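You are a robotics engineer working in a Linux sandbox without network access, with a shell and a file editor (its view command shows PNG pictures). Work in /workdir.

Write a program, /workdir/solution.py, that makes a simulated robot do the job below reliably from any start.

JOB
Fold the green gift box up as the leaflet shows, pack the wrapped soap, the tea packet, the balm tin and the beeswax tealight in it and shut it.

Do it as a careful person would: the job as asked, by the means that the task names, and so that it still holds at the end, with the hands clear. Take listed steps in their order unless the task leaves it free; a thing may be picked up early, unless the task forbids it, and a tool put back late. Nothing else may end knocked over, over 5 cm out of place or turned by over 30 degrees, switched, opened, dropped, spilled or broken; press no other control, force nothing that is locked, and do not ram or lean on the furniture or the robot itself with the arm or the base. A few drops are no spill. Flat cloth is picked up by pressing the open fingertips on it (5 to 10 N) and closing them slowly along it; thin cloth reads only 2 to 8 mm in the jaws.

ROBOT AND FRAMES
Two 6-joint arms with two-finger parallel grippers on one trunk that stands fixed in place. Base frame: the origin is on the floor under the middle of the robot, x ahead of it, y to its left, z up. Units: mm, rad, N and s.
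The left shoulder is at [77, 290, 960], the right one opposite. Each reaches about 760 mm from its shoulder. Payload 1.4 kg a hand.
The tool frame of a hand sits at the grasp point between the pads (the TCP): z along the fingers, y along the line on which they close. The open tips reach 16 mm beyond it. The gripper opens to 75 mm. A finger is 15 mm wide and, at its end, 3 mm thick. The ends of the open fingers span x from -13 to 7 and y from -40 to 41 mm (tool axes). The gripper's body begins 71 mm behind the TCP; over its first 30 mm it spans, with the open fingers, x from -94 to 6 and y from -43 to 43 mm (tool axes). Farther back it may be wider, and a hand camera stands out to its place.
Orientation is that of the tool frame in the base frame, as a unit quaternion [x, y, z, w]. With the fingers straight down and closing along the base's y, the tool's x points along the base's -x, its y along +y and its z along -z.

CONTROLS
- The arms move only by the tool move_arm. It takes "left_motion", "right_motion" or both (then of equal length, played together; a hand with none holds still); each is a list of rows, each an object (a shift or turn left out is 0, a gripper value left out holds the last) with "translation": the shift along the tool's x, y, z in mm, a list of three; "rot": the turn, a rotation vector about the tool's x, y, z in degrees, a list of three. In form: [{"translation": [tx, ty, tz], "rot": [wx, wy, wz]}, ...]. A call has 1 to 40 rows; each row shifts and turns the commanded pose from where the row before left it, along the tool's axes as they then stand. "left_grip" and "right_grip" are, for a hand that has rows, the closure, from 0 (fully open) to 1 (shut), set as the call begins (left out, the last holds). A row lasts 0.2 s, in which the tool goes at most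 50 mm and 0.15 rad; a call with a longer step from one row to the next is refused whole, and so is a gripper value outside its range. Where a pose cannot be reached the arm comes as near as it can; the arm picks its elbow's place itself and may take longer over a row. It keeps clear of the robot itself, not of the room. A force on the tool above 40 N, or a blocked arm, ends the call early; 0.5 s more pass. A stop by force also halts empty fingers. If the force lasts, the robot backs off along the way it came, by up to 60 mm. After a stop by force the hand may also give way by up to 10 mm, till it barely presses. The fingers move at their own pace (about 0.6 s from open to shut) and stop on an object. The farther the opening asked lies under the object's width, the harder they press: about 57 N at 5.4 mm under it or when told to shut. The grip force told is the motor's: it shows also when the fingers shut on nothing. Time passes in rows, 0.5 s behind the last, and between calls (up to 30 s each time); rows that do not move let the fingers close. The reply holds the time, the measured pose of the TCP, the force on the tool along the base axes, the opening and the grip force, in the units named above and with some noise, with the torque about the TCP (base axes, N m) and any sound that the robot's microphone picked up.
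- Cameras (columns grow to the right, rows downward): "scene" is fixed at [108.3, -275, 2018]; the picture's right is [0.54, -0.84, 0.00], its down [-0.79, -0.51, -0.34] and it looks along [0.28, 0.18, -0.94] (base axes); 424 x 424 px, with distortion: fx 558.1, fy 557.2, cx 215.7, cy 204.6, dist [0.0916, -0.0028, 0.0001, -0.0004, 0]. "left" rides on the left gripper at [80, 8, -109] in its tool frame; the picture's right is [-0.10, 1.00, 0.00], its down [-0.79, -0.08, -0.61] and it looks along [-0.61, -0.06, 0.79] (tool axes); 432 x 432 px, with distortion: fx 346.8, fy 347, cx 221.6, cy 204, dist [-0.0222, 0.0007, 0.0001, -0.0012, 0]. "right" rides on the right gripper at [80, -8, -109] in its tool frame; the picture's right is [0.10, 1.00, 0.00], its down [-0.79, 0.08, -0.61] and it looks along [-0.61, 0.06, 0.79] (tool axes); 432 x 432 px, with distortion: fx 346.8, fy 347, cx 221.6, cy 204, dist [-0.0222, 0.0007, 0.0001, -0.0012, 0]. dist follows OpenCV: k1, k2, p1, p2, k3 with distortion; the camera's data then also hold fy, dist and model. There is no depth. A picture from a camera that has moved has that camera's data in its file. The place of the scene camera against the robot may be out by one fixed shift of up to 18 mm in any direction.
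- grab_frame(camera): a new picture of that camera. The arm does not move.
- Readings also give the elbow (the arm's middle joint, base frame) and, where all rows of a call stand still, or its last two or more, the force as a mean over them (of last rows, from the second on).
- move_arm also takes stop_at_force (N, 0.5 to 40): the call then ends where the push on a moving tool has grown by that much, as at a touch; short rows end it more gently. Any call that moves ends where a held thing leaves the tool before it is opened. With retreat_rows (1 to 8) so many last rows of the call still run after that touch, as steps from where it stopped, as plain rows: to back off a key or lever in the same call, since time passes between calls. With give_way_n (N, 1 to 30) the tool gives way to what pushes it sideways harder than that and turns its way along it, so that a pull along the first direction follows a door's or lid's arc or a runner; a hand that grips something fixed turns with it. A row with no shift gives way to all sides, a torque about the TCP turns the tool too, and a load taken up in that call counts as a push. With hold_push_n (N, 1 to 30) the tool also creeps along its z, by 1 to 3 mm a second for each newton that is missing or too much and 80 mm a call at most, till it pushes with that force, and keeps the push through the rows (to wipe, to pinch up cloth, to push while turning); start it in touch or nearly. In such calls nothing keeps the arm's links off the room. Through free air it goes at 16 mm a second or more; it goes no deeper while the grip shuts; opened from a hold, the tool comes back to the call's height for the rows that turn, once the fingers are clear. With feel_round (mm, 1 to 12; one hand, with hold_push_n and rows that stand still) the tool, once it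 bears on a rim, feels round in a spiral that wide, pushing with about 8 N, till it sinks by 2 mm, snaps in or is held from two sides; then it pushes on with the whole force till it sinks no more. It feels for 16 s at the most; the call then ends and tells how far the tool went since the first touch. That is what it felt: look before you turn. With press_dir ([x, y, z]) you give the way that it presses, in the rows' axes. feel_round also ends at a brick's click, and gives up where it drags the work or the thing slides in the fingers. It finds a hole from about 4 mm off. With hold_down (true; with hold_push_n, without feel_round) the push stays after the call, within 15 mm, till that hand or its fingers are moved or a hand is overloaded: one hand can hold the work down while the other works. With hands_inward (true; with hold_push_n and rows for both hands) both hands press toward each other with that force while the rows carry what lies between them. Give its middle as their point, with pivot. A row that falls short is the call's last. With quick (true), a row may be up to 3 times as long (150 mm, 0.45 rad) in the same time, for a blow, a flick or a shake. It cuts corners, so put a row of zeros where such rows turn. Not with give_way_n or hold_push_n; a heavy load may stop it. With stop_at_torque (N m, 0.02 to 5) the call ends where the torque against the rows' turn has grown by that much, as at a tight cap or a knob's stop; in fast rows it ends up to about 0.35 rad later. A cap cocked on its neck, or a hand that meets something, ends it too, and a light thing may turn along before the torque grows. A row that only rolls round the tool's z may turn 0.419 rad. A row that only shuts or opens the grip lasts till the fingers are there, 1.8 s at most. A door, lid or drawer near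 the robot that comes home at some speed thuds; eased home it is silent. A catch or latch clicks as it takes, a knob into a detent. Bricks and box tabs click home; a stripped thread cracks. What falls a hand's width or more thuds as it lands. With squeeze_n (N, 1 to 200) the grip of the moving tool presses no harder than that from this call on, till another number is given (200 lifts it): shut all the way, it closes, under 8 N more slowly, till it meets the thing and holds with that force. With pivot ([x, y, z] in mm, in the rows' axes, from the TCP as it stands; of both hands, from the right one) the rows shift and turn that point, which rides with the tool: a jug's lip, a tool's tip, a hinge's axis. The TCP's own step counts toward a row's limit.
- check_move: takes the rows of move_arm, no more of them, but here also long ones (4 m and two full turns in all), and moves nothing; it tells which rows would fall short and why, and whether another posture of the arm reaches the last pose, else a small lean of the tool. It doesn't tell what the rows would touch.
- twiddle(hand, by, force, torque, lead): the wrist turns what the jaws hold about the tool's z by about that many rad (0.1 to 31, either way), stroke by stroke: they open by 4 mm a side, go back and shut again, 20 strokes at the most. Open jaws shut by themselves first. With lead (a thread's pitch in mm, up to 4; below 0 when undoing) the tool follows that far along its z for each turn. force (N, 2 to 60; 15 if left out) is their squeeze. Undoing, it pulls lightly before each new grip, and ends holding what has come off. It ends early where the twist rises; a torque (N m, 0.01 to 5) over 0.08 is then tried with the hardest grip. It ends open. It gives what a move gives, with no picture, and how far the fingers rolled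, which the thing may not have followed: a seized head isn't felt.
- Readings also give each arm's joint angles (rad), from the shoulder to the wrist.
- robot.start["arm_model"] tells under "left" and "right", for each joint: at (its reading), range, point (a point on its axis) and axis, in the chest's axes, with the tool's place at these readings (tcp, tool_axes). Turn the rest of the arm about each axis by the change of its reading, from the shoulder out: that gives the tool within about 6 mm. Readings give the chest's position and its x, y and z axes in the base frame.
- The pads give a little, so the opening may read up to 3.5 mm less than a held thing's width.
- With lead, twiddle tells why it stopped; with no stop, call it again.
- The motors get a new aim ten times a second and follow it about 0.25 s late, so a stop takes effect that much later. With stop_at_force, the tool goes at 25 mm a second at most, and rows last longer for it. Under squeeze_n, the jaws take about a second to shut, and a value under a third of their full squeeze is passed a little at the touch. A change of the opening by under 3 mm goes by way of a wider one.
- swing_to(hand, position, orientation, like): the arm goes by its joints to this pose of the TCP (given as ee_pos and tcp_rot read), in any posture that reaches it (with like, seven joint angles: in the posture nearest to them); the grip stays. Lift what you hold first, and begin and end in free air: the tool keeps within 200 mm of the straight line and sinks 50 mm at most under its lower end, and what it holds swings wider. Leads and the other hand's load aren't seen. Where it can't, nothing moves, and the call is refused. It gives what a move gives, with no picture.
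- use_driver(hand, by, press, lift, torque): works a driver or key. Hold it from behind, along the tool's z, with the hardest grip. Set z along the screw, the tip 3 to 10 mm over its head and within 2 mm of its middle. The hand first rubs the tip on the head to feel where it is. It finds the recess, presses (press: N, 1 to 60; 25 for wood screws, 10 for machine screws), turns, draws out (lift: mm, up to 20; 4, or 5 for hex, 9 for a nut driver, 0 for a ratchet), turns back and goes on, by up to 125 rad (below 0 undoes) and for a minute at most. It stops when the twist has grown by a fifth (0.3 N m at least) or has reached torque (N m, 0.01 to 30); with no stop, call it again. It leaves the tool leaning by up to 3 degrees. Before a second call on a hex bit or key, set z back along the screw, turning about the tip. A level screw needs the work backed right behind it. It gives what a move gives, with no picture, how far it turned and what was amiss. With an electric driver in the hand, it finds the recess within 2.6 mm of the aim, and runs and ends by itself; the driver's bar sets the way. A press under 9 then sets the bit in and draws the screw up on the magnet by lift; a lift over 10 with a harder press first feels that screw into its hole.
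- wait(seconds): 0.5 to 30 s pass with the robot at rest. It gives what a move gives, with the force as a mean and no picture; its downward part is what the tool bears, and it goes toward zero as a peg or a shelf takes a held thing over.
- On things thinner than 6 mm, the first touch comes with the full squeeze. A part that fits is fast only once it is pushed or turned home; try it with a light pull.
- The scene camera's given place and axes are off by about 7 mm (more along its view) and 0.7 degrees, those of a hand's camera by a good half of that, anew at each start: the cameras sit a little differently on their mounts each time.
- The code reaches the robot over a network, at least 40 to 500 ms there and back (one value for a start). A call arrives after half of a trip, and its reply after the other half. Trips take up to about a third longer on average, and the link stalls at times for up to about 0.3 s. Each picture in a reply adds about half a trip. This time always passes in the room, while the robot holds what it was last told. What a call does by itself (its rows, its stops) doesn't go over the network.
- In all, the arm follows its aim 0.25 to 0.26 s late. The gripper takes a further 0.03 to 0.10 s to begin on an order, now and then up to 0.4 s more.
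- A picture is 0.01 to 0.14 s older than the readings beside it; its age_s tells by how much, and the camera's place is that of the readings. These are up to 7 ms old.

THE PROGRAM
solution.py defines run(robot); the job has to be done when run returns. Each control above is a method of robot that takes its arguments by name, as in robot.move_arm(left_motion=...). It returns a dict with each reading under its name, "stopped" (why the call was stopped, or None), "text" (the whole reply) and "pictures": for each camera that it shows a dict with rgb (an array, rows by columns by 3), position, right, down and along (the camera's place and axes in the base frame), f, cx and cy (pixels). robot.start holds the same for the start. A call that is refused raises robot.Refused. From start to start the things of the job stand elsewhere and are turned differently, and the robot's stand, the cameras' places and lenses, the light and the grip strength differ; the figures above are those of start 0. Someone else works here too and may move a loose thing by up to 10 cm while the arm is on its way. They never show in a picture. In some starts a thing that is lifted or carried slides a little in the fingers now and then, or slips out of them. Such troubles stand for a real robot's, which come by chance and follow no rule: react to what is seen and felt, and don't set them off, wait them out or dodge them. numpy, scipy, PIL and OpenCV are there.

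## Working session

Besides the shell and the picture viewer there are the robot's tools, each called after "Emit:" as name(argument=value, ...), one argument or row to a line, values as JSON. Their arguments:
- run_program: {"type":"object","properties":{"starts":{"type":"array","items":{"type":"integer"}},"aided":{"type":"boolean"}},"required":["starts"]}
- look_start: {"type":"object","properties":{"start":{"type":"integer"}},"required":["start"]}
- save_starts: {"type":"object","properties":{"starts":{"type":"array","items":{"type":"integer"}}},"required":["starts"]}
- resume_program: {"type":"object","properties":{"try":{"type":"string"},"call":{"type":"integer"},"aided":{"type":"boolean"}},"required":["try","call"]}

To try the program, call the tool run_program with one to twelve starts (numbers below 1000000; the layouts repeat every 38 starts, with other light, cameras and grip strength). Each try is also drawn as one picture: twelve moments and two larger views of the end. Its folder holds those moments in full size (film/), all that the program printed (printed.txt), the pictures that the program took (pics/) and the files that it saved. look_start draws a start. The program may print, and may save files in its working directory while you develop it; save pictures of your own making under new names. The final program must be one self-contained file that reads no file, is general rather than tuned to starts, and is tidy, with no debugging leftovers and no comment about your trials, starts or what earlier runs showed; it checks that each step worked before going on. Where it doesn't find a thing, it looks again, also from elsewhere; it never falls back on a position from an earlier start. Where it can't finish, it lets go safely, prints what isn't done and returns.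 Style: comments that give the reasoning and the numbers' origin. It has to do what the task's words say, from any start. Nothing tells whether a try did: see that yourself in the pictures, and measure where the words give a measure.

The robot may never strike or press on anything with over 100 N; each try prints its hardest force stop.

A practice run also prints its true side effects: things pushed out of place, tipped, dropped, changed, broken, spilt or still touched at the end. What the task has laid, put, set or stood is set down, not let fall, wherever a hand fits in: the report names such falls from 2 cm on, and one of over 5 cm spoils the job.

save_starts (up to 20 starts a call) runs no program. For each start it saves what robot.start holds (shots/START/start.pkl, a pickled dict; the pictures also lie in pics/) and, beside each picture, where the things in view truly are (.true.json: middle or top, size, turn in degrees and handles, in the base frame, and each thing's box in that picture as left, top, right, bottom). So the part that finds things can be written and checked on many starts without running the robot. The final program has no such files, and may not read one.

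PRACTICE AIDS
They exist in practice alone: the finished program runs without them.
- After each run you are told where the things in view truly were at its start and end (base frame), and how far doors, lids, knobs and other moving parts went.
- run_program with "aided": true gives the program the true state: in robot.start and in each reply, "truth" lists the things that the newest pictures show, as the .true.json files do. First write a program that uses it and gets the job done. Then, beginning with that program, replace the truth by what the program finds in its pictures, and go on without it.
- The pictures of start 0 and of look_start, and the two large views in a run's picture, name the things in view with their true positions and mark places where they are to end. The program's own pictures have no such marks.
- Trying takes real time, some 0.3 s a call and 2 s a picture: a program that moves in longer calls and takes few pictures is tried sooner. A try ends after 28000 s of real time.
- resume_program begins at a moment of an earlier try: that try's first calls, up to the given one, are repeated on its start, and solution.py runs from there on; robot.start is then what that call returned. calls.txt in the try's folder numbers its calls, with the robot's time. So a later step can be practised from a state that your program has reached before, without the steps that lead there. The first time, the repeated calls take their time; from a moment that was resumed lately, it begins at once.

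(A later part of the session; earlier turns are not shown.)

```bash
cd /workdir; cat src/g_look.py src/e_room.py
```

```text
# ---------------------------------------------------------------- looking

def viewpoint(rig, hand, points, opening, distances, dislike, other):
    """The pose from which a hand's camera shows most of some points, with the other arm's balls at `other`.

    dislike gives a cost from the distance, the line of sight and the tool's axes.
    """
    arm, camera = rig.arms[hand], rig.cameras[hand]
    seat, seat_axes = camera.seat()
    sights = [(0, 0)] + list(product(range(0, 360, 30), (15, 30, 45, 55)))
    table = np.array([(distance, toward, 180 - tilt, roll) for distance in distances
                      for toward, tilt in sights for roll in range(0, 360, 20)], float)
    aimed = Rotation.from_euler('ZYZ', table[:, 1:], degrees=True).as_matrix()
    # The fingers fill the picture's lower middle, so the camera aims a little above them.
    axes = aimed @ turn(EX * (-9 if opening else -14) * DEG)
    eye, tool = points.mean(0) - aimed[..., 2] * table[:, :1], axes @ seat_axes.T
    p = eye - tool @ seat
    _, slack, joints, _ = arm.solve(p, tool)
    keep = slack > 0.1
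    table, aimed, axes, eye, tool, p, slack, joints = (a[keep] for a in (table, aimed, axes, eye, tool, p, slack, joints))
    balls = arm.balls(p, tool, joints, opening)
    margin = np.minimum(rig.clearance(balls, rig.gifts.values(), rig.box and cKDTree(rig.box.cloud())) - 20, (slack - 0.1) * 120)
    pixels = camera.pixels((points - eye[:, None]) @ axes)
    seen = camera.within(pixels)
    columns, rows = (pixels * seen[..., None]).astype(int).transpose(2, 0, 1)
    seen &= camera.hand_mask(opening)[rows, columns] == 0
    value = 40 * seen.mean(1) + np.minimum(margin, 10) - dislike(table[:, 0], aimed[..., 2], tool)
    best = (-np.inf, None)
    for k in np.argsort(-value):
        if value[k] <= best[0]:
            break
        if margin[k] > 0 and ball_gap(balls[k], other) > 55:
            rays, offsets = unit(points - eye[k]), other[:, :3] - eye[k]
            aside = (offsets ** 2).sum(1) - np.maximum(rays @ offsets.T, 0) ** 2
            hidden = seen[k] & (aside < (other[:, 3] + 20) ** 2).any(1)
            best = max(best, (value[k] - 40 * hidden.mean(), k))
    if best[1] is None:
        return None, None
    return Pose(p[best[1]], tool[best[1]], ZERO), balls[best[1]]


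def tilt_of(sight):
    return np.arccos(np.clip(-sight[..., 2], -1, 1)) / DEG


def look(rig, points, distances, tilt, stereo=True):
    """Take a picture with each hand of its points, from about that tilt, both at once. The fingers are shut."""
    goals, sights = {}, []
    balls = {hand: rig.arms[hand].balls_at(rig.arms[hand].target(HOME[hand])[:6], 0) for hand in HANDS}
    for hand in points:
        def dislike(distance, sight, tool):
            # Each hand keeps to its own side, and two lines of sight tell most when 50 degrees apart.
            cost = 0.04 * (distance - distances[0]) + 0.25 * np.abs(tilt_of(sight) - tilt) + 12 * np.maximum(SIDE[hand] * sight[:, 1] + 0.2, 0)
            return cost + sum(0.25 * np.maximum(50 - np.arccos(np.clip(sight @ before, -1, 1)) / DEG, 0) for before in sights)

        pose, there = viewpoint(rig, hand, points[hand], 0, distances, dislike, balls[OTHER[hand]])
        if pose:
            goals[hand], balls[hand] = pose, there
            sights += [unit(points[hand].mean(0) - pose.p - pose.axes @ rig.cameras[hand].seat()[0])] * stereo
    with suppress(CutShort):  # a picture from nearby does as well
        rig.travel({**HOME, **goals}, dict.fromkeys(goals, 0))
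    return [rig.snap(hand) for hand in goals]


def patch(x, y, half):
    """Points over a square of the table."""
    return table_grid((x - half, y - half), (x + half + 1, y + half + 1), half / 3).reshape(-1, 3)


def survey(rig, shift):
    """Pictures of all the table that the arms can reach, in overlapping squares."""
    views = []
    for left, right in (((400, 380), (380, -380)), ((600, 330), (580, -330)), ((580, 130), (380, -130)), ((380, 130), (580, -130))):
        squares = {'left': patch(*left, 140) + shift, 'right': patch(*right, 140) + shift}
        views += look(rig, squares, (450, 520), 10, stereo=False)
    return views


def calibration_views(rig, hand):
    """Six pictures of the blank with the fingers open, from postures as unlike as may be."""
    rig.travel({OTHER[hand]: HOME[OTHER[hand]]})
    outline, views = rig.box.corners(), []
    for y, nearest in ((60, 420), (-40, 320), (170, 320), (60, 330), (0, 280), (130, 280)):
        def dislike(distance, sight, tool):
            alike = [np.arccos(np.clip(((tool * view.tool).sum((1, 2)) - 1) / 2, -1, 1)) / DEG for view in views]
            return 0.08 * (distance - nearest) + 0.4 * np.maximum(tilt_of(sight) - 35, 0) - 0.4 * np.min(alike + [0 * distance + 50], 0)

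        points = outline[np.abs(rig.box.local(outline)[:, 1] - y) < 190]
        pose, _ = viewpoint(rig, hand, points, JAWS, nearest + np.array([0, 70, 150, 250]), dislike,
                            rig.arms[OTHER[hand]].balls_now())
        if pose:
            with suppress(CutShort):
                rig.travel({hand: pose}, {hand: JAWS})
            views.append(rig.snap(hand))
    return views


def get_bearings(rig):
    """Find the blank, calibrate the arms on it, and map the table and the gifts."""
    spread = np.r_[30, 30, 5, [1] * len(CREASES)]
    for shift in (ZERO, np.array([-50, 60, 0]), np.array([50, -60, 0])):
        wide = survey(rig, shift)
        rig.box, area = search_box(wide, Box([450, -100], 0), 400, range(0, 360, 10), 30)
        dbg('coarse', rig.box.p, rig.box.yaw, int(area))  #DBG
        if area < 40000:  # under half of the blank
            continue
        rig.room.assume(rig.box.p[0] + 140)
        close = {hand: calibration_views(rig, hand) for hand in HANDS[::-1]}
        views = wide + close['right'] + close['left']
        (box, _, share), = fit_boxes([(rig.box, spread, views)], (40, 40, 30, 30, 20, 15, 10, 6, 4, 3, 3), True)
        for view in views:
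            view.mask()
        tips = [tip for own in close.values() if own for tip in fingertips(own)]
        (rig.box, _, share), = fit_boxes([(box, spread, views)], (4, 3, 3), True, tips)
        dbg('calibrated %.2f' % share, len(views), len(tips), 'tips')  #DBG
        if share > 0.65:  # a sound fit has 0.8 to 0.9 of its edges in place
            break
        for arm in rig.arms.values():
            arm.errors = np.zeros(18)
    else:
        raise Trouble('the flat box was not found')
    rig.box = Box(rig.box.p, rig.box.yaw)
    rig.room.find_edges(views)
    for name in GIFT_SHAPES:
        note_gift(rig, name, views)
    rig.room.find_things(views, wide, rig.box, rig.gifts.values())
    missing = [name for name in GIFT_SHAPES if name not in rig.gifts]
    for name in missing:
        seek_gift(rig, name)
    if missing:
        rig.room.find_things(views, wide, rig.box, rig.gifts.values())


def note_gift(rig, name, views, middle=None, reach=0):
    """Search views for a gift, about a place or all over the table, and note where it lies."""
    low, high = (rig.room.near, rig.room.right), (780, 560)
    if middle is not None:
        low, high = np.maximum(middle[:2] - reach, low), middle[:2] + reach
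    gift = find_gift(name, views, low, high, rig.gifts.values(), 0 if middle is None else middle[2] - TABLE)
    dbg('gift', name, find_gift.score, gift and gift.p, gift and round(gift.yaw))  #DBG
    if gift:
        rig.gifts[name] = gift
    return gift


def seek_gift(rig, name, last=None):
    """Look for a gift about where it last was, and then all over the table."""
    rig.gifts.pop(name, None)
    if last is not None:
        for half in (90, 150):
            if note_gift(rig, name, look(rig, dict.fromkeys(HANDS, patch(*last[:2], half)), (330, 400, 470), 10), last, half + 30):
                return
    for shift in ([40, 50, 0], [-60, -40, 0]):
        if note_gift(rig, name, survey(rig, np.array(shift))):
            return
    raise Trouble('the %s was not found' % name)


def check_box(rig, expected=None):
    """Look at the box and fit it anew. The creases in `expected` have been worked, and should have those angles."""
    expected = expected or {}
    guess, views = rig.box.bent(expected), []
    moved = [kin for name in expected for kin in family(name)]
    for nearest, tilt in ((330, 35), (440, 20), (380, 45)):
        points = np.vstack([guess.corners()] + [guess.corners([name]) for name in moved] * 3)
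        views = views[-2:] + look(rig, dict.fromkeys(HANDS, points), (nearest, nearest + 70, nearest + 150), tilt)
        if not views:
            continue
        box, spread, share = measure_box(views, guess, list(expected))
        if share < 0.55:
            # Someone may have moved it, by up to 10 cm.
            found = search_box(views, guess, 150, guess.yaw + np.arange(-48, 49, 6), 0)[0]
            box, spread, share = max((box, spread, share), measure_box(views, found, list(expected)), key=lambda fit: fit[2])
        dbg_box(rig, box, spread, share)  #DBG
        if share > 0.45:
            guess = box
            if all(spread[3 + CREASES.index(name)] < 3 for name in expected if name != 'top'):
                break
    if share <= 0.45:
        raise Trouble('the box does not look as it should')
    rig.box = box
    return views


def confirm_box(rig, hand):
    """Just before touching the box, see that it is still there, and take this arm's own word for where."""
    spread = np.r_[3, 3, 1, [2] * len(CREASES)]
    view = rig.snap(hand)
    (box, left, share), = fit_boxes([(rig.box, spread, [view])], (14, 8, 5, 4))
    dbg('  confirm %.2f' % share, rig.box.local(box.p), '%.1f' % (box.yaw - rig.box.yaw), len(view.edges(box, 4)[0]))  #DBG
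    if share < 0.3 and len(view.edges(box, 4)[0]) > 25:
        raise Trouble('the box has been moved')
    rig.box = Box(box.p, box.yaw, rig.box.angles)
# ---------------------------------------------------------------- the gifts and the table

PURPLE, PALE, YELLOW = range(3)
# Half length, half width, radius of the corners, height, and the colour that marks it.
GIFT_SHAPES = {
    'soap': (30, 20, 2, 18, PURPLE),
    'tea packet': (30, 22, 1, 18, PALE),
    'tealight': (19.5, 19.5, 19.5, 16, YELLOW),
    'balm tin': (25, 25, 25, 18, PALE),
}
TIN_LABEL = 21.3  # radius of the orange label inside the tin's bare rim


class Gift:
    """A gift where it lies: the middle of its underside, and the heading of its length."""

    def __init__(self, name, p, yaw=0.0):
        self.name, self.p, self.yaw, self.axes = name, np.array(p, float), yaw, spin(yaw)
        length, width, self.corner, self.height, self.colour = GIFT_SHAPES[name]
        self.half, self.round = np.array([length, width]), self.corner == length

    def corners(self, grown=0.0):
        """Points around the underside, then around the top."""
        angles = np.arange(7.5, 360, 15)
        ways = np.c_[cos(angles), sin(angles)]
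        outline = np.c_[np.sign(ways) * (self.half - self.corner) + ways * (self.corner + grown), 0 * angles]
        return self.p + np.vstack([outline, outline + EZ * self.height]) @ self.axes.T

    def side_distance(self, points):
        beyond = np.abs((points - self.p) @ self.axes[:, :2]) - self.half + self.corner
        return np.linalg.norm(np.maximum(beyond, 0), axis=-1) - self.corner

    def distance(self, points):
        side, above = self.side_distance(points), points[..., 2] - self.p[2] - self.height
        return np.where(above > 0, np.hypot(np.maximum(side, 0), above), side)


def colour_shares(view):
    """Brightness, and the shares of red, green and blue in it."""
    rgb = cv2.GaussianBlur(view.rgb, (0, 0), 0.7)
    total = rgb.sum(-1)
    return total, *np.moveaxis(rgb, -1, 0) / (total + 10)


def ramp(value, none, full):
    return np.clip((value - none) / (full - none), 0, 1).astype(np.float32)


def gift_colours(view):
    """How purple, pale and yellow each pixel is.

    Blue's share is 0.2 on wood and 0.3 on white; the yellow measure is 0.12 on
    wood and 0.24 on wax. Glare shifts both, hence the wide ramps.
    """
    total, red, green, blue = colour_shares(view)
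    lit = ramp(total, 130, 220) * ramp(view.greenness, 0.12, 0.05)
    purple = ramp(green, 0.315, 0.295) * ramp(blue, 0.28, 0.33) * ramp(total, 80, 140)
    yellow = ramp(green - blue - 0.6 * (red - green), 0.05, 0.24)
    return np.dstack([purple, ramp(blue, 0.21, 0.3) * lit * (1 - purple), yellow * lit])


def gift_pattern(gift, cell, level, view=None):
    """Weights by colour that give 1 on a perfect match: its colour within its outline, none just outside."""
    half = int(50 / cell)

    def area(grown, part=slice(None)):
        points = view.feet(gift.corners(grown)[part], level) if view else gift.corners(grown)
        fine = np.zeros((4 * (2 * half + 1),) * 2, np.float32)
        paint(fine, ((points - gift.p) / cell + half) * 4 + 1.5, 1)
        return cv2.resize(fine, None, fx=0.25, fy=0.25, interpolation=cv2.INTER_AREA)

    def even(weights):
        return weights / weights.sum()

    body, top = area(0), slice(24, None)
    around = even(area(5) - body)
    pattern = np.zeros(body.shape + (3,), np.float32)
    if gift.name == 'balm tin':
        label = area(TIN_LABEL - gift.corner, top)
        pattern[..., YELLOW] = 0.6 * (even(label) - even(body - label))
        pattern[..., PALE] = 0.6 * (even(body - label) - around / 2 - even(label) / 2)
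    else:
        # Print covers the middle, and it is the rim that tells the place.
        pattern[..., gift.colour] = even(body - 0.6 * area(-7, top)) - around
    if gift.name == 'tealight':
        # The tin's label is nearly as yellow, but has a pale rim.
        pattern[..., PALE] = 0.7 * (even(area(12) - area(8)) - even(area(6) - area(2)))
    return pattern


def match_gift(gift, views, low, high, cell, yaws):
    """Places over an area, the gift's best match at each, and the heading among yaws that gives it.

    On coarse cells the views are merged; on fine ones each has its own outline, sides and all.
    """
    fine, half = cell < 2, int(50 / cell)
    level = gift.p[2] - TABLE + gift.height * (1 if fine else 0.6)
    grid = table_grid(low - half * cell, high + (half + 0.5) * cell, cell, level)
    places = grid[half:-half, half:-half] - EZ * (level + TABLE - gift.p[2])
    layers = []
    for view, colours in views:
        pixels = view.project(grid)
        shown = view.shows(pixels).astype(np.float32)
        if shown[half:-half, half:-half].any():
            layers.append((view, shown, sample(colours, pixels) * shown[..., None]))
    if layers and not fine:
        count = sum(shown for _, shown, _ in layers)
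        layers = [(None, np.minimum(count, 1), sum(layer[2] for layer in layers) / np.maximum(count, 1)[..., None])]
    scores = []
    for yaw in yaws:
        total = weight = np.zeros(places.shape[:2])
        for view, shown, colours in layers:
            pattern = gift_pattern(Gift(gift.name, gift.p, yaw), cell, level, view)
            extent = np.abs(pattern).sum(-1)
            share = ramp(cv2.matchTemplate(shown, extent / extent.sum(), cv2.TM_CCORR), 0.6, 1)
            total, weight = total + share * cv2.matchTemplate(colours, pattern, cv2.TM_CCORR), weight + share
        scores.append(total / (weight + 0.15))
    return places.reshape(-1, 3), np.max(scores, 0).ravel(), np.array(yaws)[np.argmax(scores, 0).ravel()]


def weakest_side(gift, views):
    """Contrast across the poorest quarter of a gift's outline. A corner of some larger thing has none there."""
    inset, colour = (TIN_LABEL - gift.corner, YELLOW) if gift.name == 'balm tin' else (0, gift.colour)
    total, count = np.zeros(48), np.zeros(48)
    for view, colours in views:
        outline = gift.corners(inset)[24 * bool(inset):]
        hull = cv2.convexHull(view.feet(outline, gift.p[2] - TABLE)[:, :2].astype(np.float32))[:, 0] - gift.p[:2]
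        middle = (hull.min(0) + hull.max(0)) / 2
        ways = np.c_[cos(np.arange(48) * 7.5), sin(np.arange(48) * 7.5)]
        normals = (np.roll(hull, -1, 0) - hull) @ [[0, -1], [1, 0]]
        radii = 1 / (ways @ normals.T / (((hull - middle) * normals).sum(1) + 1e-9)).max(1)
        pixels = view.project(gift.p + np.stack([np.c_[middle + ways * (radii[:, None] + d), 0 * radii] for d in (-2.5, 2.5)]))
        shown = view.shows(pixels).all(0)
        inner, outer = sample(colours, pixels)[..., colour]
        total, count = total + shown * (inner - outer), count + shown
    total, count = (ndimage.uniform_filter1d(a, 12, mode='wrap') for a in (total, count))
    return (total / (count + 0.1)).min()


def find_gift(name, views, low, high, others=(), floor=0.0):
    """Search an area for a gift that lies at the height floor; None if it does not show."""
    views = [(view, gift_colours(view)) for view in views]
    gift = Gift(name, [0, 0, TABLE + floor])
    steps = np.arange(1) if gift.round else np.arange(-3, 4)
    places, scores, yaws = match_gift(gift, views, np.array(low[:2], float), np.array(high[:2], float), 3.0,
                                      [0] if gift.round else range(0, 180, 15))
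    for other in others:
        scores *= (other.name == name) | (other.side_distance(places) > 5)
    best = 0.4, None
    find_gift.score = []  #DBG
    for _ in range(3):
        k = scores.argmax()
        if scores[k] < 0.12 or best[0] > 1.0:
            break
        gift = Gift(name, places[k], yaws[k])
        scores *= np.linalg.norm(places - gift.p, axis=1) > 30
        for reach, cell, step in ((9, 1.5, 5), (3, 1.0, 1.5)):
            near, match, turned = match_gift(gift, views, gift.p[:2] - reach, gift.p[:2] + reach, cell, gift.yaw + step * steps)
            gift = Gift(name, near[match.argmax()], turned[match.argmax()])
        side = weakest_side(gift, views)
        find_gift.score.append("%.2f+%.2f" % (match.max(), side))  #DBG
        if side > 0.08 and match.max() + side > best[0]:
            best = match.max() + side, gift
    return best[1]


class Room:
    """The table's edges, and the height of whatever else stands on it."""

    CELL = 10.0
    LOW, HIGH = np.array([100.0, -700.0, TABLE]), np.array([1000.0, 800.0])
    EASEL, EASEL_SLOPE = 280.0, 2.2  # the leaflet's stand: its height, and its rise per mm behind its foot
    GEAR, TUBE = 145.0, 85.0  # heights of the tallest candle gear and of the mould tubes

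    def __init__(self):
        self.near = self.right = None
        self.grid = table_grid(self.LOW, self.HIGH, self.CELL)
        self.assume(490)

    def assume(self, reach):
        """Until they are seen, reckon with low things up to x = reach, and the easel's height beyond."""
        self.set_heights(np.where(self.grid[..., 0] > reach, self.EASEL, self.TUBE))

    def set_heights(self, heights):
        self.heights = heights
        free = np.arange(0, 420, self.CELL) >= heights[..., None]
        self.field = (ndimage.distance_transform_edt(free) - 0.5) * self.CELL

    def distance(self, points):
        cells = np.moveaxis((points - self.LOW) / self.CELL, -1, 0)
        return ndimage.map_coordinates(self.field, cells, order=1, mode='nearest')

    def inside(self, points):
        """How far points lie within the table's near edge and right end."""
        return np.minimum(points[..., 0] - self.near, points[..., 1] - self.right)

    def find_edges(self, views):
        """The top is more yellow than the floor; its edges run along the base's axes."""
        cell, low = 4.0, np.array([100.0, -700.0])
        grid = table_grid(low, (750, 300), cell)
        steps = [[], []]
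        for view in views:
            pixels = view.project(grid)
            red, green, blue = np.moveaxis(sample(view.rgb, pixels), -1, 0)
            yellow = np.where(view.shows(pixels) & (sample(view.greenness, pixels) < 0.05), green - blue, np.nan)
            for axis in (0, 1):
                steps[axis].append(np.clip(np.roll(yellow, -2, axis) - np.roll(yellow, 2, axis), -20, 20))
        edges = []
        for axis in (0, 1):
            step = np.array(steps[axis])
            rise = np.nansum(step, (0, 2 - axis)) / (np.isfinite(step).sum((0, 2 - axis)) + 150)
            rise = ndimage.uniform_filter1d(rise, 4)[:100]
            edges.append(low[axis] + (rise.argmax() - 0.5) * cell)
        self.near, self.right = edges

    def find_things(self, views, from_above, box, gifts):
        """Map what stands on the table: it is where no picture sees wood, the card or a gift."""
        on_table = self.inside(self.grid) > 8
        unknown = on_table & (cKDTree(box.cloud()[:, :2]).query(self.grid[..., :2], distance_upper_bound=20)[0] > 20)
        taken = unknown.copy()
        for view in views:
            view.mask(gifts)
            total, _, green, blue = colour_shares(view)
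            pixels = view.project(self.grid)
            wood = view.shows(pixels) & unknown & (np.abs(sample(blue, pixels) - 0.2) < 0.06)
            if wood.sum() > 30:
                usual = [np.median(sample(image, pixels)[wood]) for image in (total, green, blue)]
                bare = (total > 0.3 * usual[0]) & (np.abs(green - usual[1]) < 0.022) & (np.abs(blue - usual[2]) < 0.055)
                bare = cv2.blur((bare | (view.covered > 0)).astype(np.float32), (5, 5))
                taken &= ~(view.shows(pixels) & (sample(bare, pixels) > 0.7))
        taken = ndimage.binary_opening(taken, np.ones((3, 3)))
        depth = np.cumsum(taken, 0) - np.maximum.accumulate(np.cumsum(taken, 0) * ~taken, 0)
        heights = taken * np.clip(depth * self.CELL * self.EASEL_SLOPE, self.GEAR, self.EASEL)
        self.set_heights(np.maximum(heights, self.find_tubes(from_above) * on_table * (self.TUBE + 5)))

    def find_tubes(self, views):
        """The mould tubes have the colour of the wood; only the pale rings of their mouths show."""
        cell = self.CELL / 5
        grid = table_grid(self.LOW, self.HIGH, cell, self.TUBE)
        radii = np.hypot(*np.mgrid[-13:14, -13:14]) * cell
        ring, around = (ramp(np.abs(radii - radius), 2.5, 0.5) for radius in (15.5, 21))
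        total = weight = 0
        for view in views:
            pixels = view.project(grid)
            shown = ((sample(view.covered, pixels) == 0) & view.camera.within(pixels)).astype(np.float32)
            share = ramp(cv2.filter2D(shown, -1, around / around.sum()), 0.6, 1)
            pale = sample(gift_colours(view)[..., PALE], pixels) * shown
            match = cv2.filter2D(pale, -1, ring / ring.sum() - 1.5 * around / around.sum())
            total, weight = total + share * cv2.dilate(match, np.ones((3, 3))), weight + share
        self.dbg = total / (weight + 0.3)  #DBG
        mouths = (total / (weight + 0.3) > 0.27).astype(np.uint8)
        return cv2.dilate(mouths, (radii < 20).astype(np.uint8))[::5, ::5]
```

```bash
cd /workdir; cat src/d_see.py
```

```text
# ---------------------------------------------------------------- seeing the box

def camera_pose(picture):
    axes = np.column_stack([picture['right'], picture['down'], picture['along']])
    return np.array(picture['position'], float), Rotation.from_matrix(axes).as_matrix()


def sample(image, pixels, border=cv2.BORDER_REPLICATE):
    return cv2.remap(image, pixels.astype(np.float32), None, cv2.INTER_LINEAR, borderMode=border)


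def twist(point, axis):
    """A turn about an axis through a point, as the speed of the origin and the spin."""
    return np.r_[cross(point, axis), axis]


def slides_and_turns(point, axes):
    return [np.r_[axis, ZERO] for axis in axes.T] + [twist(point, axis) for axis in axes.T]


class Camera:
    """A hand camera: its lens, and its seat on the hand."""

    def __init__(self, arm, picture):
        self.arm = arm
        self.focus = np.array([picture['f'], picture.get('fy', picture['f'])])
        self.centre = np.array([picture['cx'], picture['cy']])
        self.size = np.array(picture['rgb'].shape[1::-1])
        position, axes = camera_pose(picture)
        self.given = arm.read_axes.T @ (position - arm.read_p), arm.read_axes.T @ axes

    def seat(self, slack=0):
        """The camera's true place and axes in the tool frame."""
        errors = self.arm.errors[12:] + slack
        return self.given[0] + errors[:3], turn(errors[3:]) @ self.given[1]

    def pixels(self, local):
        return local[..., :2] / np.maximum(local[..., 2:], 1) * self.focus + self.centre

    def within(self, pixels):
        return ((pixels > 2) & (pixels < self.size - 3)).all(-1)

    def hand_mask(self, opening):
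        """Pixels that the camera's own hand may cover."""
        place, axes = self.seat()
        mask = np.zeros(self.size[::-1], np.uint8)
        solids = [list(product((-80, 8), (-55, 55), (-58, -75)))]
        # A finger's corners as x, thickness and z; it is straight on the camera's side.
        for k, part in product((1, -1), ([(6, 3, 16), (-4, 3, 16), (6, 7, -14), (-30, 7, -14)],
                                         [(6, 7, -14), (-30, 7, -14), (8, 26, -60), (-70, 26, -60)])):
            solids.append([(x, k * (opening / 2 + y), z) for x, thick, z in part for y in (0, thick)])
        for solid in solids:
            cv2.fillConvexPoly(mask, cv2.convexHull(self.pixels((solid - place) @ axes).astype(np.int32)), 1)
        rim = 13 if self.arm.errors.any() else 41  # wide until the camera's seat is known
        return cv2.dilate(mask, cv2.getStructuringElement(cv2.MORPH_ELLIPSE, (rim, rim)))


class View:
    """A picture, freed of distortion, with the arm's state when it was taken."""

    def __init__(self, camera, picture, in_the_way):
        self.camera, self.arm, self.in_the_way = camera, camera.arm, in_the_way
        self.opening, self.play = self.arm.opening, self.arm.lean_on_play()
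        lens = np.vstack([np.c_[np.diag(camera.focus), camera.centre], EZ])
        rgb = cv2.undistort(np.ascontiguousarray(picture['rgb']), lens, np.array(picture.get('dist', [0.0] * 5)))
        self.rgb = rgb.astype(np.float32)
        position, axes = camera_pose(picture)
        tool = axes @ camera.given[1].T
        self.q = inverse(self.arm.hand, position - tool @ camera.given[0], tool)[0]
        self.slack = np.zeros(6)  # what the calibration leaves unexplained in this one picture
        # Green over red is about +0.3 on the card, 0 on the robot and -0.2 on wood, in sun or shade.
        red, green = self.rgb[..., 0], self.rgb[..., 1]
        self.excess = green - red
        self.greenness = cv2.GaussianBlur(self.excess / (green + red + 20), (0, 0), 0.6)
        self.place()
        self.mask()

    def place(self):
        """Set the camera's pose from the calibration as it now stands."""
        self.tool_p, self.tool, self.joints, self.joint_axes = self.arm.true(self.q, self.play)
        place, axes = self.camera.seat(self.slack)
        self.p, self.axes = self.tool_p + self.tool @ place, self.tool @ axes

    def mask(self, gifts=()):
        """Mark what the robot hides, and where it or a gift may stand in front of the card."""
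        self.hidden = self.camera.hand_mask(self.opening)
        for ball in self.in_the_way:
            depth = (ball[:3] - self.p) @ self.axes[:, 2]
            if depth > ball[3] + 20:
                size = (ball[3] * 1.3 + 12) * self.camera.focus[0] / depth
                cv2.circle(self.hidden, self.project(ball[:3]).astype(int).tolist(), int(size), 1, -1)
        covered = self.hidden.copy()
        for gift in gifts:
            corners = gift.corners(5)
            if ((corners - self.p) @ self.axes[:, 2]).min() > 20:
                cv2.fillConvexPoly(covered, cv2.convexHull(self.project(corners).astype(np.int32)), 1)
        self.covered = covered.astype(np.float32)
        self.unknown = self.covered * (self.greenness < 0.14)

    def project(self, points):
        return self.camera.pixels((points - self.p) @ self.axes)

    def rays(self, pixels):
        flat = (pixels - self.camera.centre) / self.camera.focus
        return np.concatenate([flat, np.ones_like(flat[..., :1])], -1) @ self.axes.T

    def feet(self, points, height=0.0):
        """Where the lines of sight through points meet a level plane."""
        rays = points - self.p
        return self.p + rays * (TABLE + height - self.p[2]) / np.minimum(rays[..., 2:], -1e-3)

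    def shows(self, pixels):
        return (sample(self.hidden, pixels) == 0) & self.camera.within(pixels)

    def gains(self, points, normals):
        """How far points move along directions in the picture (px) with a twist."""
        local = (points - self.p) @ self.axes
        gain = normals * self.camera.focus / local[:, 2:]
        gain = np.c_[gain, -(gain * local[:, :2]).sum(1) / local[:, 2]] @ self.axes.T
        return np.c_[gain, np.cross(points, gain)]

    def seen(self, pixels):
        """+1 where the picture is green, -1 where it is not, 0 where it cannot tell."""
        vote = np.clip((self.greenness - 0.12) / 0.08, -1, 1) * (1 - self.unknown)
        return sample(vote, pixels, cv2.BORDER_CONSTANT)

    def error_twists(self):
        """How the camera moves with each of the arm's 18 errors."""
        return np.array([twist(p, a) for p, a in zip(self.joints, self.joint_axes)]
                        + slides_and_turns(self.joints[0], np.eye(3)) + slides_and_turns(self.p, self.tool))

    def edges(self, box, reach, names=NAMES):
        """Look for the box's green edges within reach (px) of where the model has them.

        Gives, for each edge point that should show: its panel, how far off it
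        was found (nan if not at all), and the change of that with a twist.
        """
        points, ways, panel = box.rims(names)
        pixels = self.project(points)
        keep = self.camera.within(pixels) & ((points - self.p) @ self.axes[:, 2] > 60)
        points, ways, panel, pixels = points[keep], ways[keep], panel[keep], pixels[keep]
        normal = unit((self.project(points + ways) - pixels)[:, ::-1] * [1, -1] + 1e-9)
        # An edge shows where the model is green on one side only, by this panel's doing.
        sides = np.vstack([pixels + 0.3 * normal, pixels - 0.3 * normal])
        _, index, green = (a.reshape(2, -1) for a in box.cast(self.p, self.rays(sides)))
        keep = (green[0] != green[1]) & (index == panel).any(0)
        normal = np.where(green[0, :, None], -normal, normal)
        points, panel, pixels, normal = points[keep], panel[keep], pixels[keep], normal[keep]
        if not len(points):
            return panel, np.zeros(0), np.zeros((0, 6))
        steps = np.arange(-reach - 1.5, reach + 1.6, 0.5)
        line = pixels[:, None] + normal[:, None] * steps[:, None]
        greenness, excess = sample(self.greenness, line), sample(self.excess, line)
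        clear = (sample(self.unknown, line) < 0.1) & self.camera.within(line)
        steps = steps[3:-3]
        fall = (greenness[:, :-6] - greenness[:, 6:]) * (greenness[:, :-6] > 0.1) * (greenness[:, 6:] < 0.13)
        fall *= clear[:, :-6] & clear[:, 6:]
        best = (fall * np.exp(-0.5 * (steps / reach) ** 2)).argmax(1)
        found = fall[np.arange(len(best)), best] > 0.1
        # The ratio's edge leans toward the darker side; the plain difference's does not.
        slope = (excess[:, 2:-4] - excess[:, 4:-2]) * (np.abs(steps - steps[best, None]) < 2.1)
        slope = np.maximum(slope - 0.5 * slope.max(1, keepdims=True), 0) + 1e-9
        miss = np.where(found, (slope * steps).sum(1) / slope.sum(1), np.nan)
        keep = found | clear[:, len(steps) // 2 + 6]
        return panel[keep], miss[keep], self.gains(points, normal)[keep]


def fingertips(views):
    """Where the open fingertips are in the pictures of one camera, as pairs of tool point and pixel.

    In the mean of pictures from several sides only the hand stays sharp and dark.
    """
    view, cell, found = views[0], 0.25, []
    mean = np.mean([other.rgb[..., 1] for other in views], 0)
    for k in (1, -1):
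        z, y = np.mgrid[0:28:cell, 28:52:cell]
        plane = np.stack([np.full(z.shape, 5.8), k * y, z], -1)  # the fingers' straight side
        patch = sample(mean, view.project(view.tool_p + plane @ view.tool.T))
        finger, ground = np.percentile(patch[:24], 15), np.median(patch[-24:])
        labels = ndimage.label(patch < 0.4 * finger + 0.6 * ground)[0]
        dark = labels == np.bincount(labels[0], minlength=2)[1:].argmax() + 1
        end = np.nonzero(dark.any(1))[0].max(initial=0)
        if ground > finger + 30 and 30 < end < 100:
            # 3 mm from its end, a finger's outside is 41 mm from the middle.
            outer = np.nonzero(dark[end - 12])[0].max()
            pixel = view.project(view.tool_p + view.tool @ plane[end, outer])
            found.append((view, np.array([5.8, k * 41, 16]), pixel))
    return found


# Spread of an arm's errors from start to start (see Arm.errors), and of one picture's slack.
ERROR_SPREAD = np.array([0.01, 0.015, 0.015, 0.06, 0.04, 0.06, 12, 12, 8] + [0.015] * 3 + [4] * 3 + [0.007] * 3)
SLACK_SPREAD = np.array([0.3] * 3 + [0.0012] * 3)
CARRIES = np.array([[name in family(crease) for crease in CREASES] for name in NAMES])


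def box_state(box):
    return np.r_[box.p[:2], box.yaw, [box.angles[name] for name in CREASES]]


def box_from(state):
    return Box(state[:2], state[2], dict(zip(CREASES, state[3:])))


def fit_boxes(groups, reaches, calibrate=False, tips=(), names=NAMES):
    """Fit boxes to the edges in their views, by reweighted least squares.

    Each group is a box, the spread of its state (as in box_state), and the views
    that show it. With calibrate, the arms' errors are fitted along. Gives each
    box with the spread left and the share of its edges that lie where they should.
    """
    arms = {view.arm.hand: view.arm for _, _, views in groups for view in views}
    size = len(CREASES) + 3
    first = np.concatenate([box_state(box) for box, _, _ in groups] + [np.zeros(18)] * 2)
    spread = np.concatenate([spread for _, spread, _ in groups] + [ERROR_SPREAD] * 2)
    state = first.copy()
    columns = {hand: size * len(groups) + 18 * k + np.arange(18) for k, hand in enumerate(HANDS)}
    if calibrate:
        for hand, arm in arms.items():
            state[columns[hand]] = arm.errors
    for reach in reaches:
        normal, pull = np.diag(spread ** -2.0), (first - state) / spread ** 2
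        slacks, shares = [], []
        for g, (_, _, views) in enumerate(groups):
            own = size * g + np.arange(size)
            box = box_from(state[own])
            twists = np.array([np.r_[EX, ZERO], np.r_[EY, ZERO], twist(box.p, EZ * DEG)]
                              + [twist(point, axis * DEG) for point, _, axis in map(box.crease, CREASES)])
            misses = []
            for view in views:
                view.place()
                panel, miss, gain = view.edges(box, reach, names)
                misses.append(miss)
                found = np.isfinite(miss)
                panel, miss, gain = panel[found], miss[found], gain[found]
                by_error = -gain @ view.error_twists().T
                slopes = np.c_[gain @ twists.T * np.c_[np.ones((len(miss), 3)), CARRIES[panel]], by_error * calibrate]
                # Neighbouring points share their errors, so each counts as a quarter.
                scale = max(0.7, reach / 4)
                weight = (1 / (1 + (miss / scale) ** 2) / scale ** 2 / 4)[:, None]
                # The picture's slack is solved for and taken out of the joint problem.
                by_slack = by_error[:, 12:]
                loose = np.linalg.inv(by_slack.T @ (by_slack * weight) + np.diag(SLACK_SPREAD ** -2.0))
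                coupling = slopes.T @ (by_slack * weight)
                slack_pull = (by_slack * weight).T @ miss - view.slack / SLACK_SPREAD ** 2
                used = np.r_[own, columns[view.arm.hand]]
                normal[np.ix_(used, used)] += slopes.T @ (slopes * weight) - coupling @ loose @ coupling.T
                pull[used] += (slopes * weight).T @ miss - coupling @ loose @ slack_pull
                slacks.append((view, used, loose, coupling, slack_pull))
            misses = np.concatenate(misses)
            shares.append((np.abs(misses) < 1.5).sum() / (len(misses) + 10))
        for view, point, pixel in tips:
            point = view.tool_p + view.tool @ point
            slopes = -view.gains(np.array([point, point]), np.eye(2)) @ view.error_twists()[12:].T
            used = columns[view.arm.hand][12:]
            normal[np.ix_(used, used)] += slopes.T @ slopes  # found to about a pixel
            pull[used] += slopes.T @ (pixel - view.project(point))
        covariance = np.linalg.inv(normal)
        step = covariance @ pull
        state += step
        if calibrate:
            for hand, arm in arms.items():
                arm.errors = state[columns[hand]]
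        for view, used, loose, coupling, slack_pull in slacks:
            view.slack = view.slack + loose @ (slack_pull - coupling.T @ step[used])
            view.place()
    left = np.sqrt(np.diag(covariance))
    fit_boxes.left = left  #DBG
    return [(box_from(state[size * g:size * (g + 1)]), left[size * g:size * (g + 1)], share)
            for g, share in enumerate(shares)]


def table_grid(low, high, cell, height=0.0):
    x, y = np.meshgrid(np.arange(low[0], high[0], cell), np.arange(low[1], high[1], cell), indexing='ij')
    return np.stack([x, y, np.full(x.shape, TABLE + height)], -1)


def paint(image, cells, value):
    """Fill the hull of points that are given as row and column."""
    hull = cv2.convexHull(np.round(np.clip(cells[:, 1::-1], -2000, 2000) * 16).astype(np.int32))
    cv2.fillConvexPoly(image, hull, value, shift=4)


def search_box(views, box, radius, yaws, play):
    """The place within radius of the box, and the heading among yaws, that covers the green best.

    Pictures and the box's shadow from each camera are laid on the table and slid
    over each other. Each picture may be out by play (mm).
    """
    cell, half = 5.0, 330.0
    grid = table_grid(box.p - radius - half, box.p + radius + half + 1, cell, CARD)
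    pictures = [view.seen(view.project(grid)) for view in views]
    spread = np.ones((2 * int(play / cell) + 1,) * 2, np.uint8)
    best = (-np.inf, box)
    for yaw in yaws:
        turned, total = Box(box.p, yaw, box.angles), 0
        for view, picture in zip(views, pictures):
            shadow = np.zeros((int(2 * half / cell) + 1,) * 2, np.float32)
            for name, plate in PLATES.items():
                paint(shadow, (view.feet(turned.on(name, plate.corners + EZ * CARD), CARD) - box.p + half) / cell, 1)
            score = cv2.matchTemplate(picture, shadow, cv2.TM_CCORR)
            total = total + cv2.dilate(score, spread) + 0.2 * score
        at = np.unravel_index(total.argmax(), total.shape)
        if total[at] > best[0]:
            best = total[at], Box(box.p[:2] - radius + np.array(at) * cell, yaw, box.angles)
    return best[1], best[0] * cell ** 2



def scan_crease(views, box, name):
    """Try a crease at all angles, and keep the one at which its panel's edges show best."""
    # The wall's top is too narrow to show, so it is judged by the inner wall, and folds first.
    shown = 'inner' if name == 'top' else name
    length = np.ptp(PLATES[shown].corners @ [*PANELS[shown][2], 0])
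    best = (-np.inf, box)
    for angle in np.arange(-50 if 'ear' in name else -5, 190 if name == 'top' else 130, 200 / length):
        trial = box.bent({'top': min(angle, 90), 'inner': max(angle - 90, 0)} if name == 'top' else {name: angle})
        miss = np.concatenate([view.edges(trial, 3, [shown])[1] for view in views])
        score = np.nansum(1.6 - (miss / 3.5) ** 2) - 0.6 * len(miss) - 0.05 * abs(angle - box.bend(name))
        best = max(best, (score, trial), key=lambda entry: entry[0])
    return best[1]


def measure_box(views, guess, unsure):
    """Fit the box to views, from a guess in which the creases `unsure` (parents first) may be far off."""
    loose = [kin for name in unsure for kin in family(name)]
    spread = np.r_[8, 8, 3, [3] * len(CREASES)]
    for view in views:
        view.slack = np.zeros(6)
    box = fit_boxes([(guess, spread, views)], (18, 12, 7, 4), names=[n for n in NAMES if n not in loose])[0][0]
    for name in unsure:
        box = scan_crease(views, box, name)
    spread[3:] += 7 * np.isin(CREASES, loose)
    return fit_boxes([(box, spread, views)], (6, 4, 3, 3))[0]
```

```bash
cd /workdir; cat src/z_debug.py src/z_a.py; cat res2.py mk2.sh; cat /tmp/steps.py; cat /tmp/dry.py; cat /tmp/lib.py; ls runs/059_start16 runs/059_start16/* | head -30
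```

```text
# ---- debugging only
TRUE = {'left side': 'side-', 'right side': 'side+', 'left front ear': 'front ear-', 'right front ear': 'front ear+', 'left back ear': 'back ear-', 'right back ear': 'back ear+',
        'front wall': 'front', 'wall top': 'top', 'inner wall': 'inner', 'back wall': 'back', 'lid': 'lid', 'lid flap': 'flap', 'left lid wing': 'wing-', 'right lid wing': 'wing+',
        'green gift box': 'box', 'wrapped soap': 'soap', 'beeswax tealight': 'tealight'}
LOG = dict(n=0, move=0, snaps=[], states={}, fits=[], truth={}, t0=time.process_time(), lines=[], moves=[])


def dbg(*a):
    line = ' '.join(str(x) for x in (LOG['n'],) + a).replace('np.float64', '')
    LOG['lines'].append(line)
    if not line.split(' ', 1)[1].startswith('  '):
        print(line)


def truth_angles(names=None):
    T = LOG['truth']
    return ' '.join('%s %.0f' % (n, T[n]['now']) for n in (names or CREASES) if n in T and (names or abs(T[n]['now']) > 2))


def dbg_at(rig, text, *names):
    dbg('  ' + text, '|', truth_angles(names))


def dbg_gift(rig, name, text, p):
    t = LOG['truth'].get(name)
    dbg('  %s %s' % (name, text), p, '|', t and (t['centre'], t['yaw'], t['tilt']))


def dbg_box(rig, box, spread, share):
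    T = LOG['truth']
    LOG['fits'].append(dict(n=LOG['n'], guess=box_state(rig.box), expected=dict(rig.expected), fit=box_state(box), share=share, truth=dict(T)))
    err = ''
    if 'box' in T:
        err = 'off %s %.0f ' % ((box.p - T['box']['centre'])[:2].round(), wrap(box.yaw - T['box']['yaw']))
        err += ' '.join('%s=%.0f' % (n, T[n]['now']) for n in CREASES if n in T and abs(T[n]['now'] - box.angles[n]) > 3)
    shown = [n for n in CREASES if n in rig.expected or abs(box.angles[n] - rig.box.angles[n]) > 4]
    dbg('box %.2f' % share, box.p[:2].round(), '%.0f' % box.yaw, ' '.join('%s %.0f' % (n, box.angles[n]) for n in shown), '|', err)


def dbg_state(rig):
    return dict(n=LOG['move'], errors={h: a.errors.copy() for h, a in rig.arms.items()}, cams={h: {k: v for k, v in vars(c).items() if k != 'arm'} for h, c in rig.cameras.items()},
                room=(rig.room.near, rig.room.right, rig.room.heights.astype(np.int16)), box=rig.box and box_state(rig.box), gifts={n: (g.p, g.yaw) for n, g in rig.gifts.items()}, tried=dict(rig.tried))


def dbg_save(rig):
    LOG['states'][LOG['move']] = dbg_state(rig)
    dbg('  state', LOG['move'], 'cpu %.0f' % (time.process_time() - LOG['t0']))
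    dbg_dump()


def dbg_dump():
    pickle.dump(LOG, open('log.pkl', 'wb'))
    open('lines.txt', 'w').write('\n'.join(LOG['lines']) + '\n')


def dbg_restore(robot, S):
    rig = Rig.__new__(Rig)
    rig.robot, rig.reply, rig.arms, rig.cameras = robot, robot.start, {h: Arm(h, robot.start) for h in HANDS}, {}
    for h in HANDS:
        rig.arms[h].errors = S['errors'][h]
        rig.cameras[h] = Camera.__new__(Camera)
        vars(rig.cameras[h]).update(S['cams'][h], arm=rig.arms[h])
    rig.room = Room()
    rig.room.near, rig.room.right = S['room'][:2]
    rig.room.set_heights(S['room'][2].astype(float))
    rig.box, rig.gifts, rig.tried, rig.expected = box_from(S['box']), {n: Gift(n, *g) for n, g in S['gifts'].items()}, Counter(S['tried']), {}
    return rig


class Spy:
    def __init__(self, robot):
        self.robot, self.start, self.Refused = robot, robot.start, robot.Refused

    def __getattr__(self, name):
        def call(**k):
            r = getattr(self.robot, name)(**k)
            LOG['n'] += 1
            if name != 'grab_frame':
                LOG['move'] = LOG['n']
                LOG['moves'].append((LOG['n'], {k: v for k, v in r.items() if k not in ('pictures', 'truth', 'text')}))
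            LOG['truth'].update({TRUE.get(n, n): t for t in r.get('truth', []) for n in [t['name'].replace('green gift box ', '')]})
            for x in r['text'].split('\n'):
                if 'heard' in x or 'out of reach' in x:
                    dbg('  ' + x[:150])
            if r.get('stopped'):
                dbg('stopped', r['stopped'][:120])
            return r
        return call


plain_snap, plain_run = Rig.snap, run


def spy_snap(rig, hand):
    view = plain_snap(rig, hand)
    LOG['snaps'].append(dict(n=LOG['n'], hand=hand, opening=view.opening, play=view.play, in_the_way=view.in_the_way, truth=dict(LOG['truth'])))
    return view


Rig.snap = spy_snap


def run(robot):
    robot = Spy(robot)
    try:
        if RESUME:
            import base64, zlib
            S = pickle.loads(zlib.decompress(base64.b64decode(RESUME)))
            LOG['n'] = LOG['move'] = S['n']
            rig = dbg_restore(robot, S)
            rig.recover_commands(HANDS)
            try:
                do_job(rig)
                print('done')
            except GiveUp as e:
                print('Not done', e)
                rig.let_go()
            rig.travel(HOME)
        else:
            plain_run(robot)
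    except StopHere:
        pass
    finally:
        dbg('end', truth_angles(), 'cpu %.0f' % (time.process_time() - LOG['t0']))
        dbg_dump()


class StopHere(Exception):
    pass


plain_advance = advance


def advance(rig):
    LOG['steps'] = LOG.get('steps', 0) + 1
    if LOG['steps'] > MAX_STEPS:
        dbg_save(rig)
        raise StopHere
    return plain_advance(rig)

RESUME, MAX_STEPS = None, 99
# usage: res2.py MAX_STEPS [run call [python edits of S]]
import sys,pickle,base64,zlib,glob
R=None
if len(sys.argv)>2:
    S=pickle.load(open(glob.glob(f'/workdir/runs/{sys.argv[2]}*/log.pkl')[0],'rb'))['states'][int(sys.argv[3])]
    if len(sys.argv)>4: exec(sys.argv[4])
    R=base64.b64encode(zlib.compress(pickle.dumps(S))).decode()
open('/workdir/src/z_a.py','w').write('\nRESUME, MAX_STEPS = %r, %s\n'%(R,sys.argv[1]))
#!/bin/bash
# usage: mk2.sh [final]   builds solution.py from src
cd /workdir; cat src/[a-y]_*.py > /tmp/all.py
if [ "$1" = final ]; then grep -v '#DBG' /tmp/all.py > solution.py; else cat /tmp/all.py src/z_*.py > solution.py; fi
python3 -m py_compile solution.py
# compact story of a run: usage steps.py RUN START [from [to]]
import sys,re,glob
d=glob.glob(f'/workdir/runs/{sys.argv[1]}_start{sys.argv[2]}')[0]
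T={int(l.split()[0]):float(l.split()[1]) for l in open(d+'/calls.txt') if l[0].isdigit()}
a,b=(int(x) for x in (sys.argv[3:]+['0','9999'][len(sys.argv)-3:]))
out=[]
for l in open(d+'/lines.txt'):
    n,_,r=l.rstrip().partition(' ');n=int(n)
    if not a<=n<=b: continue
    if r.startswith('plan'): w=r.split("(")[0][5:].replace('Overfold','Ov').replace('FoldEar ','').replace('Lever','Lv').strip();out.append(f'\n{n}/{T.get(n,0):.0f}s {w}'+('L' if "('left" in r else 'R'))
    elif r.startswith('shift'): out.append('shift')
    elif r.startswith('best'): out.append('->'+re.sub(r'[\[\]. ]+',' ',r[10:].split('value')[0]).strip()[:22])
    elif r.startswith('carry'): out.append('carry '+r.split()[1])
    elif r.startswith('pack'): out.append(f'\n{n} '+r)
    elif r.startswith('stopped'): out.append('STOP')
    elif 'out of reach' in r: out.append('cut')
    elif r.startswith('box'): m=re.match(r'box (\S+) \[(.*?)\] (\S+) (.*?)\|',r);out.append('['+m[1][1:]+' '+' '.join(x.rstrip('.') for x in m[2].split())+' '+m[3]+' '+m[4].replace('front ear','fe').replace('back ear','be').strip()+']')
print(' '.join(out))
# dry run with a perfect robot and perfect sight.  usage: dry.py run[:call] | start N (get_bearings only)
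import os;os.environ['OMP_NUM_THREADS']='1'
import sys,glob,pickle,time,json
os.chdir('/tmp')
exec(compile(open('/workdir/solution.py').read(),'solution.py','exec'))
arg=sys.argv[1]
d=pickle.load(open('/workdir/shots/19/start.pkl','rb'));d.update(truth=[],stopped=None,text='');RIG=[];PICS=d['pictures'];HELD={}
class Fake:
    start=d
    class Refused(Exception): pass
    def move_arm(s,**k):
        rig=RIG[0]
        for h in HANDS:
            if h+'_grip' in k:
                fr=sys._getframe(1);w=0
                while fr:
                    n=fr.f_code.co_qualname
                    if k.get('squeeze_n',200)<50 or k[h+'_grip']==1 and 'squeeze_n' in k: w=max(w,fr.f_locals['width']-1 if n=='carry_gift' else {'FoldEar.perform':2,'Tow.perform':8,'Lever.perform':30}.get(n,0))
                    fr=fr.f_back
                d[h+'_opening']=max(75*(1-k[h+'_grip']),w)
            if h+'_motion' in k:
                p,R=forward(h,rig.arms[h].aim)[:2];d[h+'_ee_pos']=p.tolist();d[h+'_tcp_rot']=Rotation.from_matrix(R).as_quat().tolist()
                assert 0<len(k[h+'_motion'])<=40
                for r in k[h+'_motion']: assert np.linalg.norm(r['translation'])<=50 and np.linalg.norm(r['rot'])*DEG<=0.15
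        LOG['rows']=LOG.get('rows',0)+max(len(k.get(h+'_motion',[])) for h in HANDS)
        return d
    def grab_frame(s,camera):
        a=RIG[0].arms[camera];c=RIG[0].cameras[camera];ax=a.read_axes@c.given[1];LOG['pics']=LOG.get('pics',0)+1
        return dict(text='',pictures={camera:dict(PICS[camera],position=a.read_p+a.read_axes@c.given[0],right=ax[:,0],down=ax[:,1],along=ax[:,2])})
    def swing_to(s,**k): return d
i0=Rig.__init__;r0=dbg_restore
def init(s,r): i0(s,r);RIG.append(s)
Rig.__init__=init
def dbg_restore(robot,S): RIG.append(r0(robot,S));return RIG[0]
def dbg_dump(): open('/tmp/lines.txt','w').write('\n'.join(LOG['lines']))
if arg!='start':
    import base64,zlib
    run_,_,call=arg.partition(':');St=pickle.load(open(glob.glob(f'/workdir/runs/{run_}*/log.pkl')[0],'rb'))['states'];S=St[int(call) if call else min(St)]
    RESUME=base64.b64encode(zlib.compress(pickle.dumps(S)));MAX_STEPS=int(sys.argv[2]) if len(sys.argv)>2 else 99
    def measure_box(views,guess,unsure): return guess,np.zeros(20),0.9
    def confirm_box(rig,hand): rig.snap(hand)
    def dbg_box(*a): pass
    def note_gift(rig,name,views,middle=None,reach=0): return rig.gifts[name]
    def settle_together(*a): pass
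    e0=Overfold.raise_edge
    Overfold.raise_edge=lambda *a:e0(*a) or True
    MOST_TRIES=3;rest_angle=lambda a:0.62*(a-13)
else:
    def search_box(*a): return Box([396,-121],9),80000
    f0=fit_boxes
    def fit_boxes(g,reaches,*a,**k): f0(g,reaches[:1],*a,**k);[setattr(x,'errors',np.zeros(18)) for x in RIG[0].arms.values()];return [(g[0][0],None,.9)]
    def seek_gift(*a): pass
run(Fake());print('rows',LOG.get('rows'),'pics',LOG.get('pics'))
import os;os.environ['OMP_NUM_THREADS']='1'
import sys,glob,json,pickle,time
from PIL import Image
for f in sorted(glob.glob('/workdir/src/[a-y]_*.py')): exec(compile(open(f).read(),f,'exec'))
np.set_printoptions(precision=2,suppress=True,linewidth=200)
def grid(ims,cols,out='/tmp/m.png'):
    h=max(i.shape[0] for i in ims);w=max(i.shape[1] for i in ims)
    W=np.zeros((h*((len(ims)+cols-1)//cols),w*cols,3),np.uint8)
    for k,i in enumerate(ims): W[(k//cols)*h:(k//cols)*h+i.shape[0],(k%cols)*w:(k%cols)*w+i.shape[1]]=i
    Image.fromarray(W).save(out)
def oldviews(run,start=None):
    L=pickle.load(open(f'/workdir/runs/{run}/log.pkl','rb'))
    st=dict(L[0]['r'],pictures=L[0]['pics']) if start is None else pickle.load(open(f'/workdir/shots/{start}/start.pkl','rb'))
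    A={h:Arm(h,st) for h in HANDS};V=[];C={h:Camera(A[h],st['pictures'][h]) for h in HANDS}
    for l in L[1:]:
        if 'left_ee_pos' in l['r']:
            for h in HANDS: A[h].read(l['r']);A[h].command=l['qc'][h]
        h=l['tag'][5:]
        if h in HANDS: v=View(C[h],l['pics'][h],A[OTHER[h]].balls_now());v.n=l['n'];v.truth={t['name']:t for t in l['r'].get('truth',[])};V.append(v)
    return A,V
def overlay(v,box,k=1):
    im=v.rgb.copy();im[v.unknown>0]=im[v.unknown>0]*.6+[0,0,90];im=cv2.resize(im.astype(np.uint8),None,fx=k,fy=k,interpolation=cv2.INTER_CUBIC)
    for n,p in PLATES.items():
        P=box.on(n,p.corners+EZ*CARD)
        if ((P-v.p)@v.axes[:,2]).min()>20: cv2.polylines(im,[(((v.project(P)+.5)*k-.5)*8).astype(np.int32)],True,(255,0,255),1,cv2.LINE_AA,3)
    return im[::-1,::-1]
runs/059_start16/calls.txt
runs/059_start16/film.png
runs/059_start16/lines.txt
runs/059_start16/log.pkl
runs/059_start16/printed.txt
runs/059_start16/solution.py

runs/059_start16:
calls.txt
film.png
lines.txt
log.pkl
printed.txt
solution.py
```

```bash
cd /workdir; du -sh shots runs pics keep dev; ls shots | tr '\n' ' '; echo; for d in runs/*/; do n=$(ls $d/pics 2>/dev/null | wc -l); [ $n -gt 0 ] && echo -n "$d:$n "; done; echo; ls dev keep; ls shots/19 shots/19/*
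```

```text
89M	shots
457M	runs
4.0K	pics
184K	keep
184K	dev
0 1 10 11 12 13 14 15 16 17 18 19 2 20 21 22 23 24 25 26 27 28 29 3 30 31 32 33 34 35 36 37 4 5 6 7 8 9 

dev:
bot0.py
bot1.py
br.py
cal0.py
cam.py
col.py
e1.py
e10.py
e11.py
e12.py
e13.py
e14.py
e15.py
e16.py
e17.py
e2.py
e3.py
e4.py
e5.py
e6.py
e7.py
e8.py
e9.py
f1.py
f2.py
f3.py
fakex.py
fit0.py
kin.py
model.py
off.py
plan.py
res.py
rig.py
s1.py
skills.py

keep:
dev_0530
shots/19/start.pkl

shots/19:
pics
start.pkl

shots/19/pics:
000_left.json
000_left.png
000_left.true.json
000_right.json
000_right.png
000_right.true.json
000_scene.json
000_scene.png
000_scene.true.json
```

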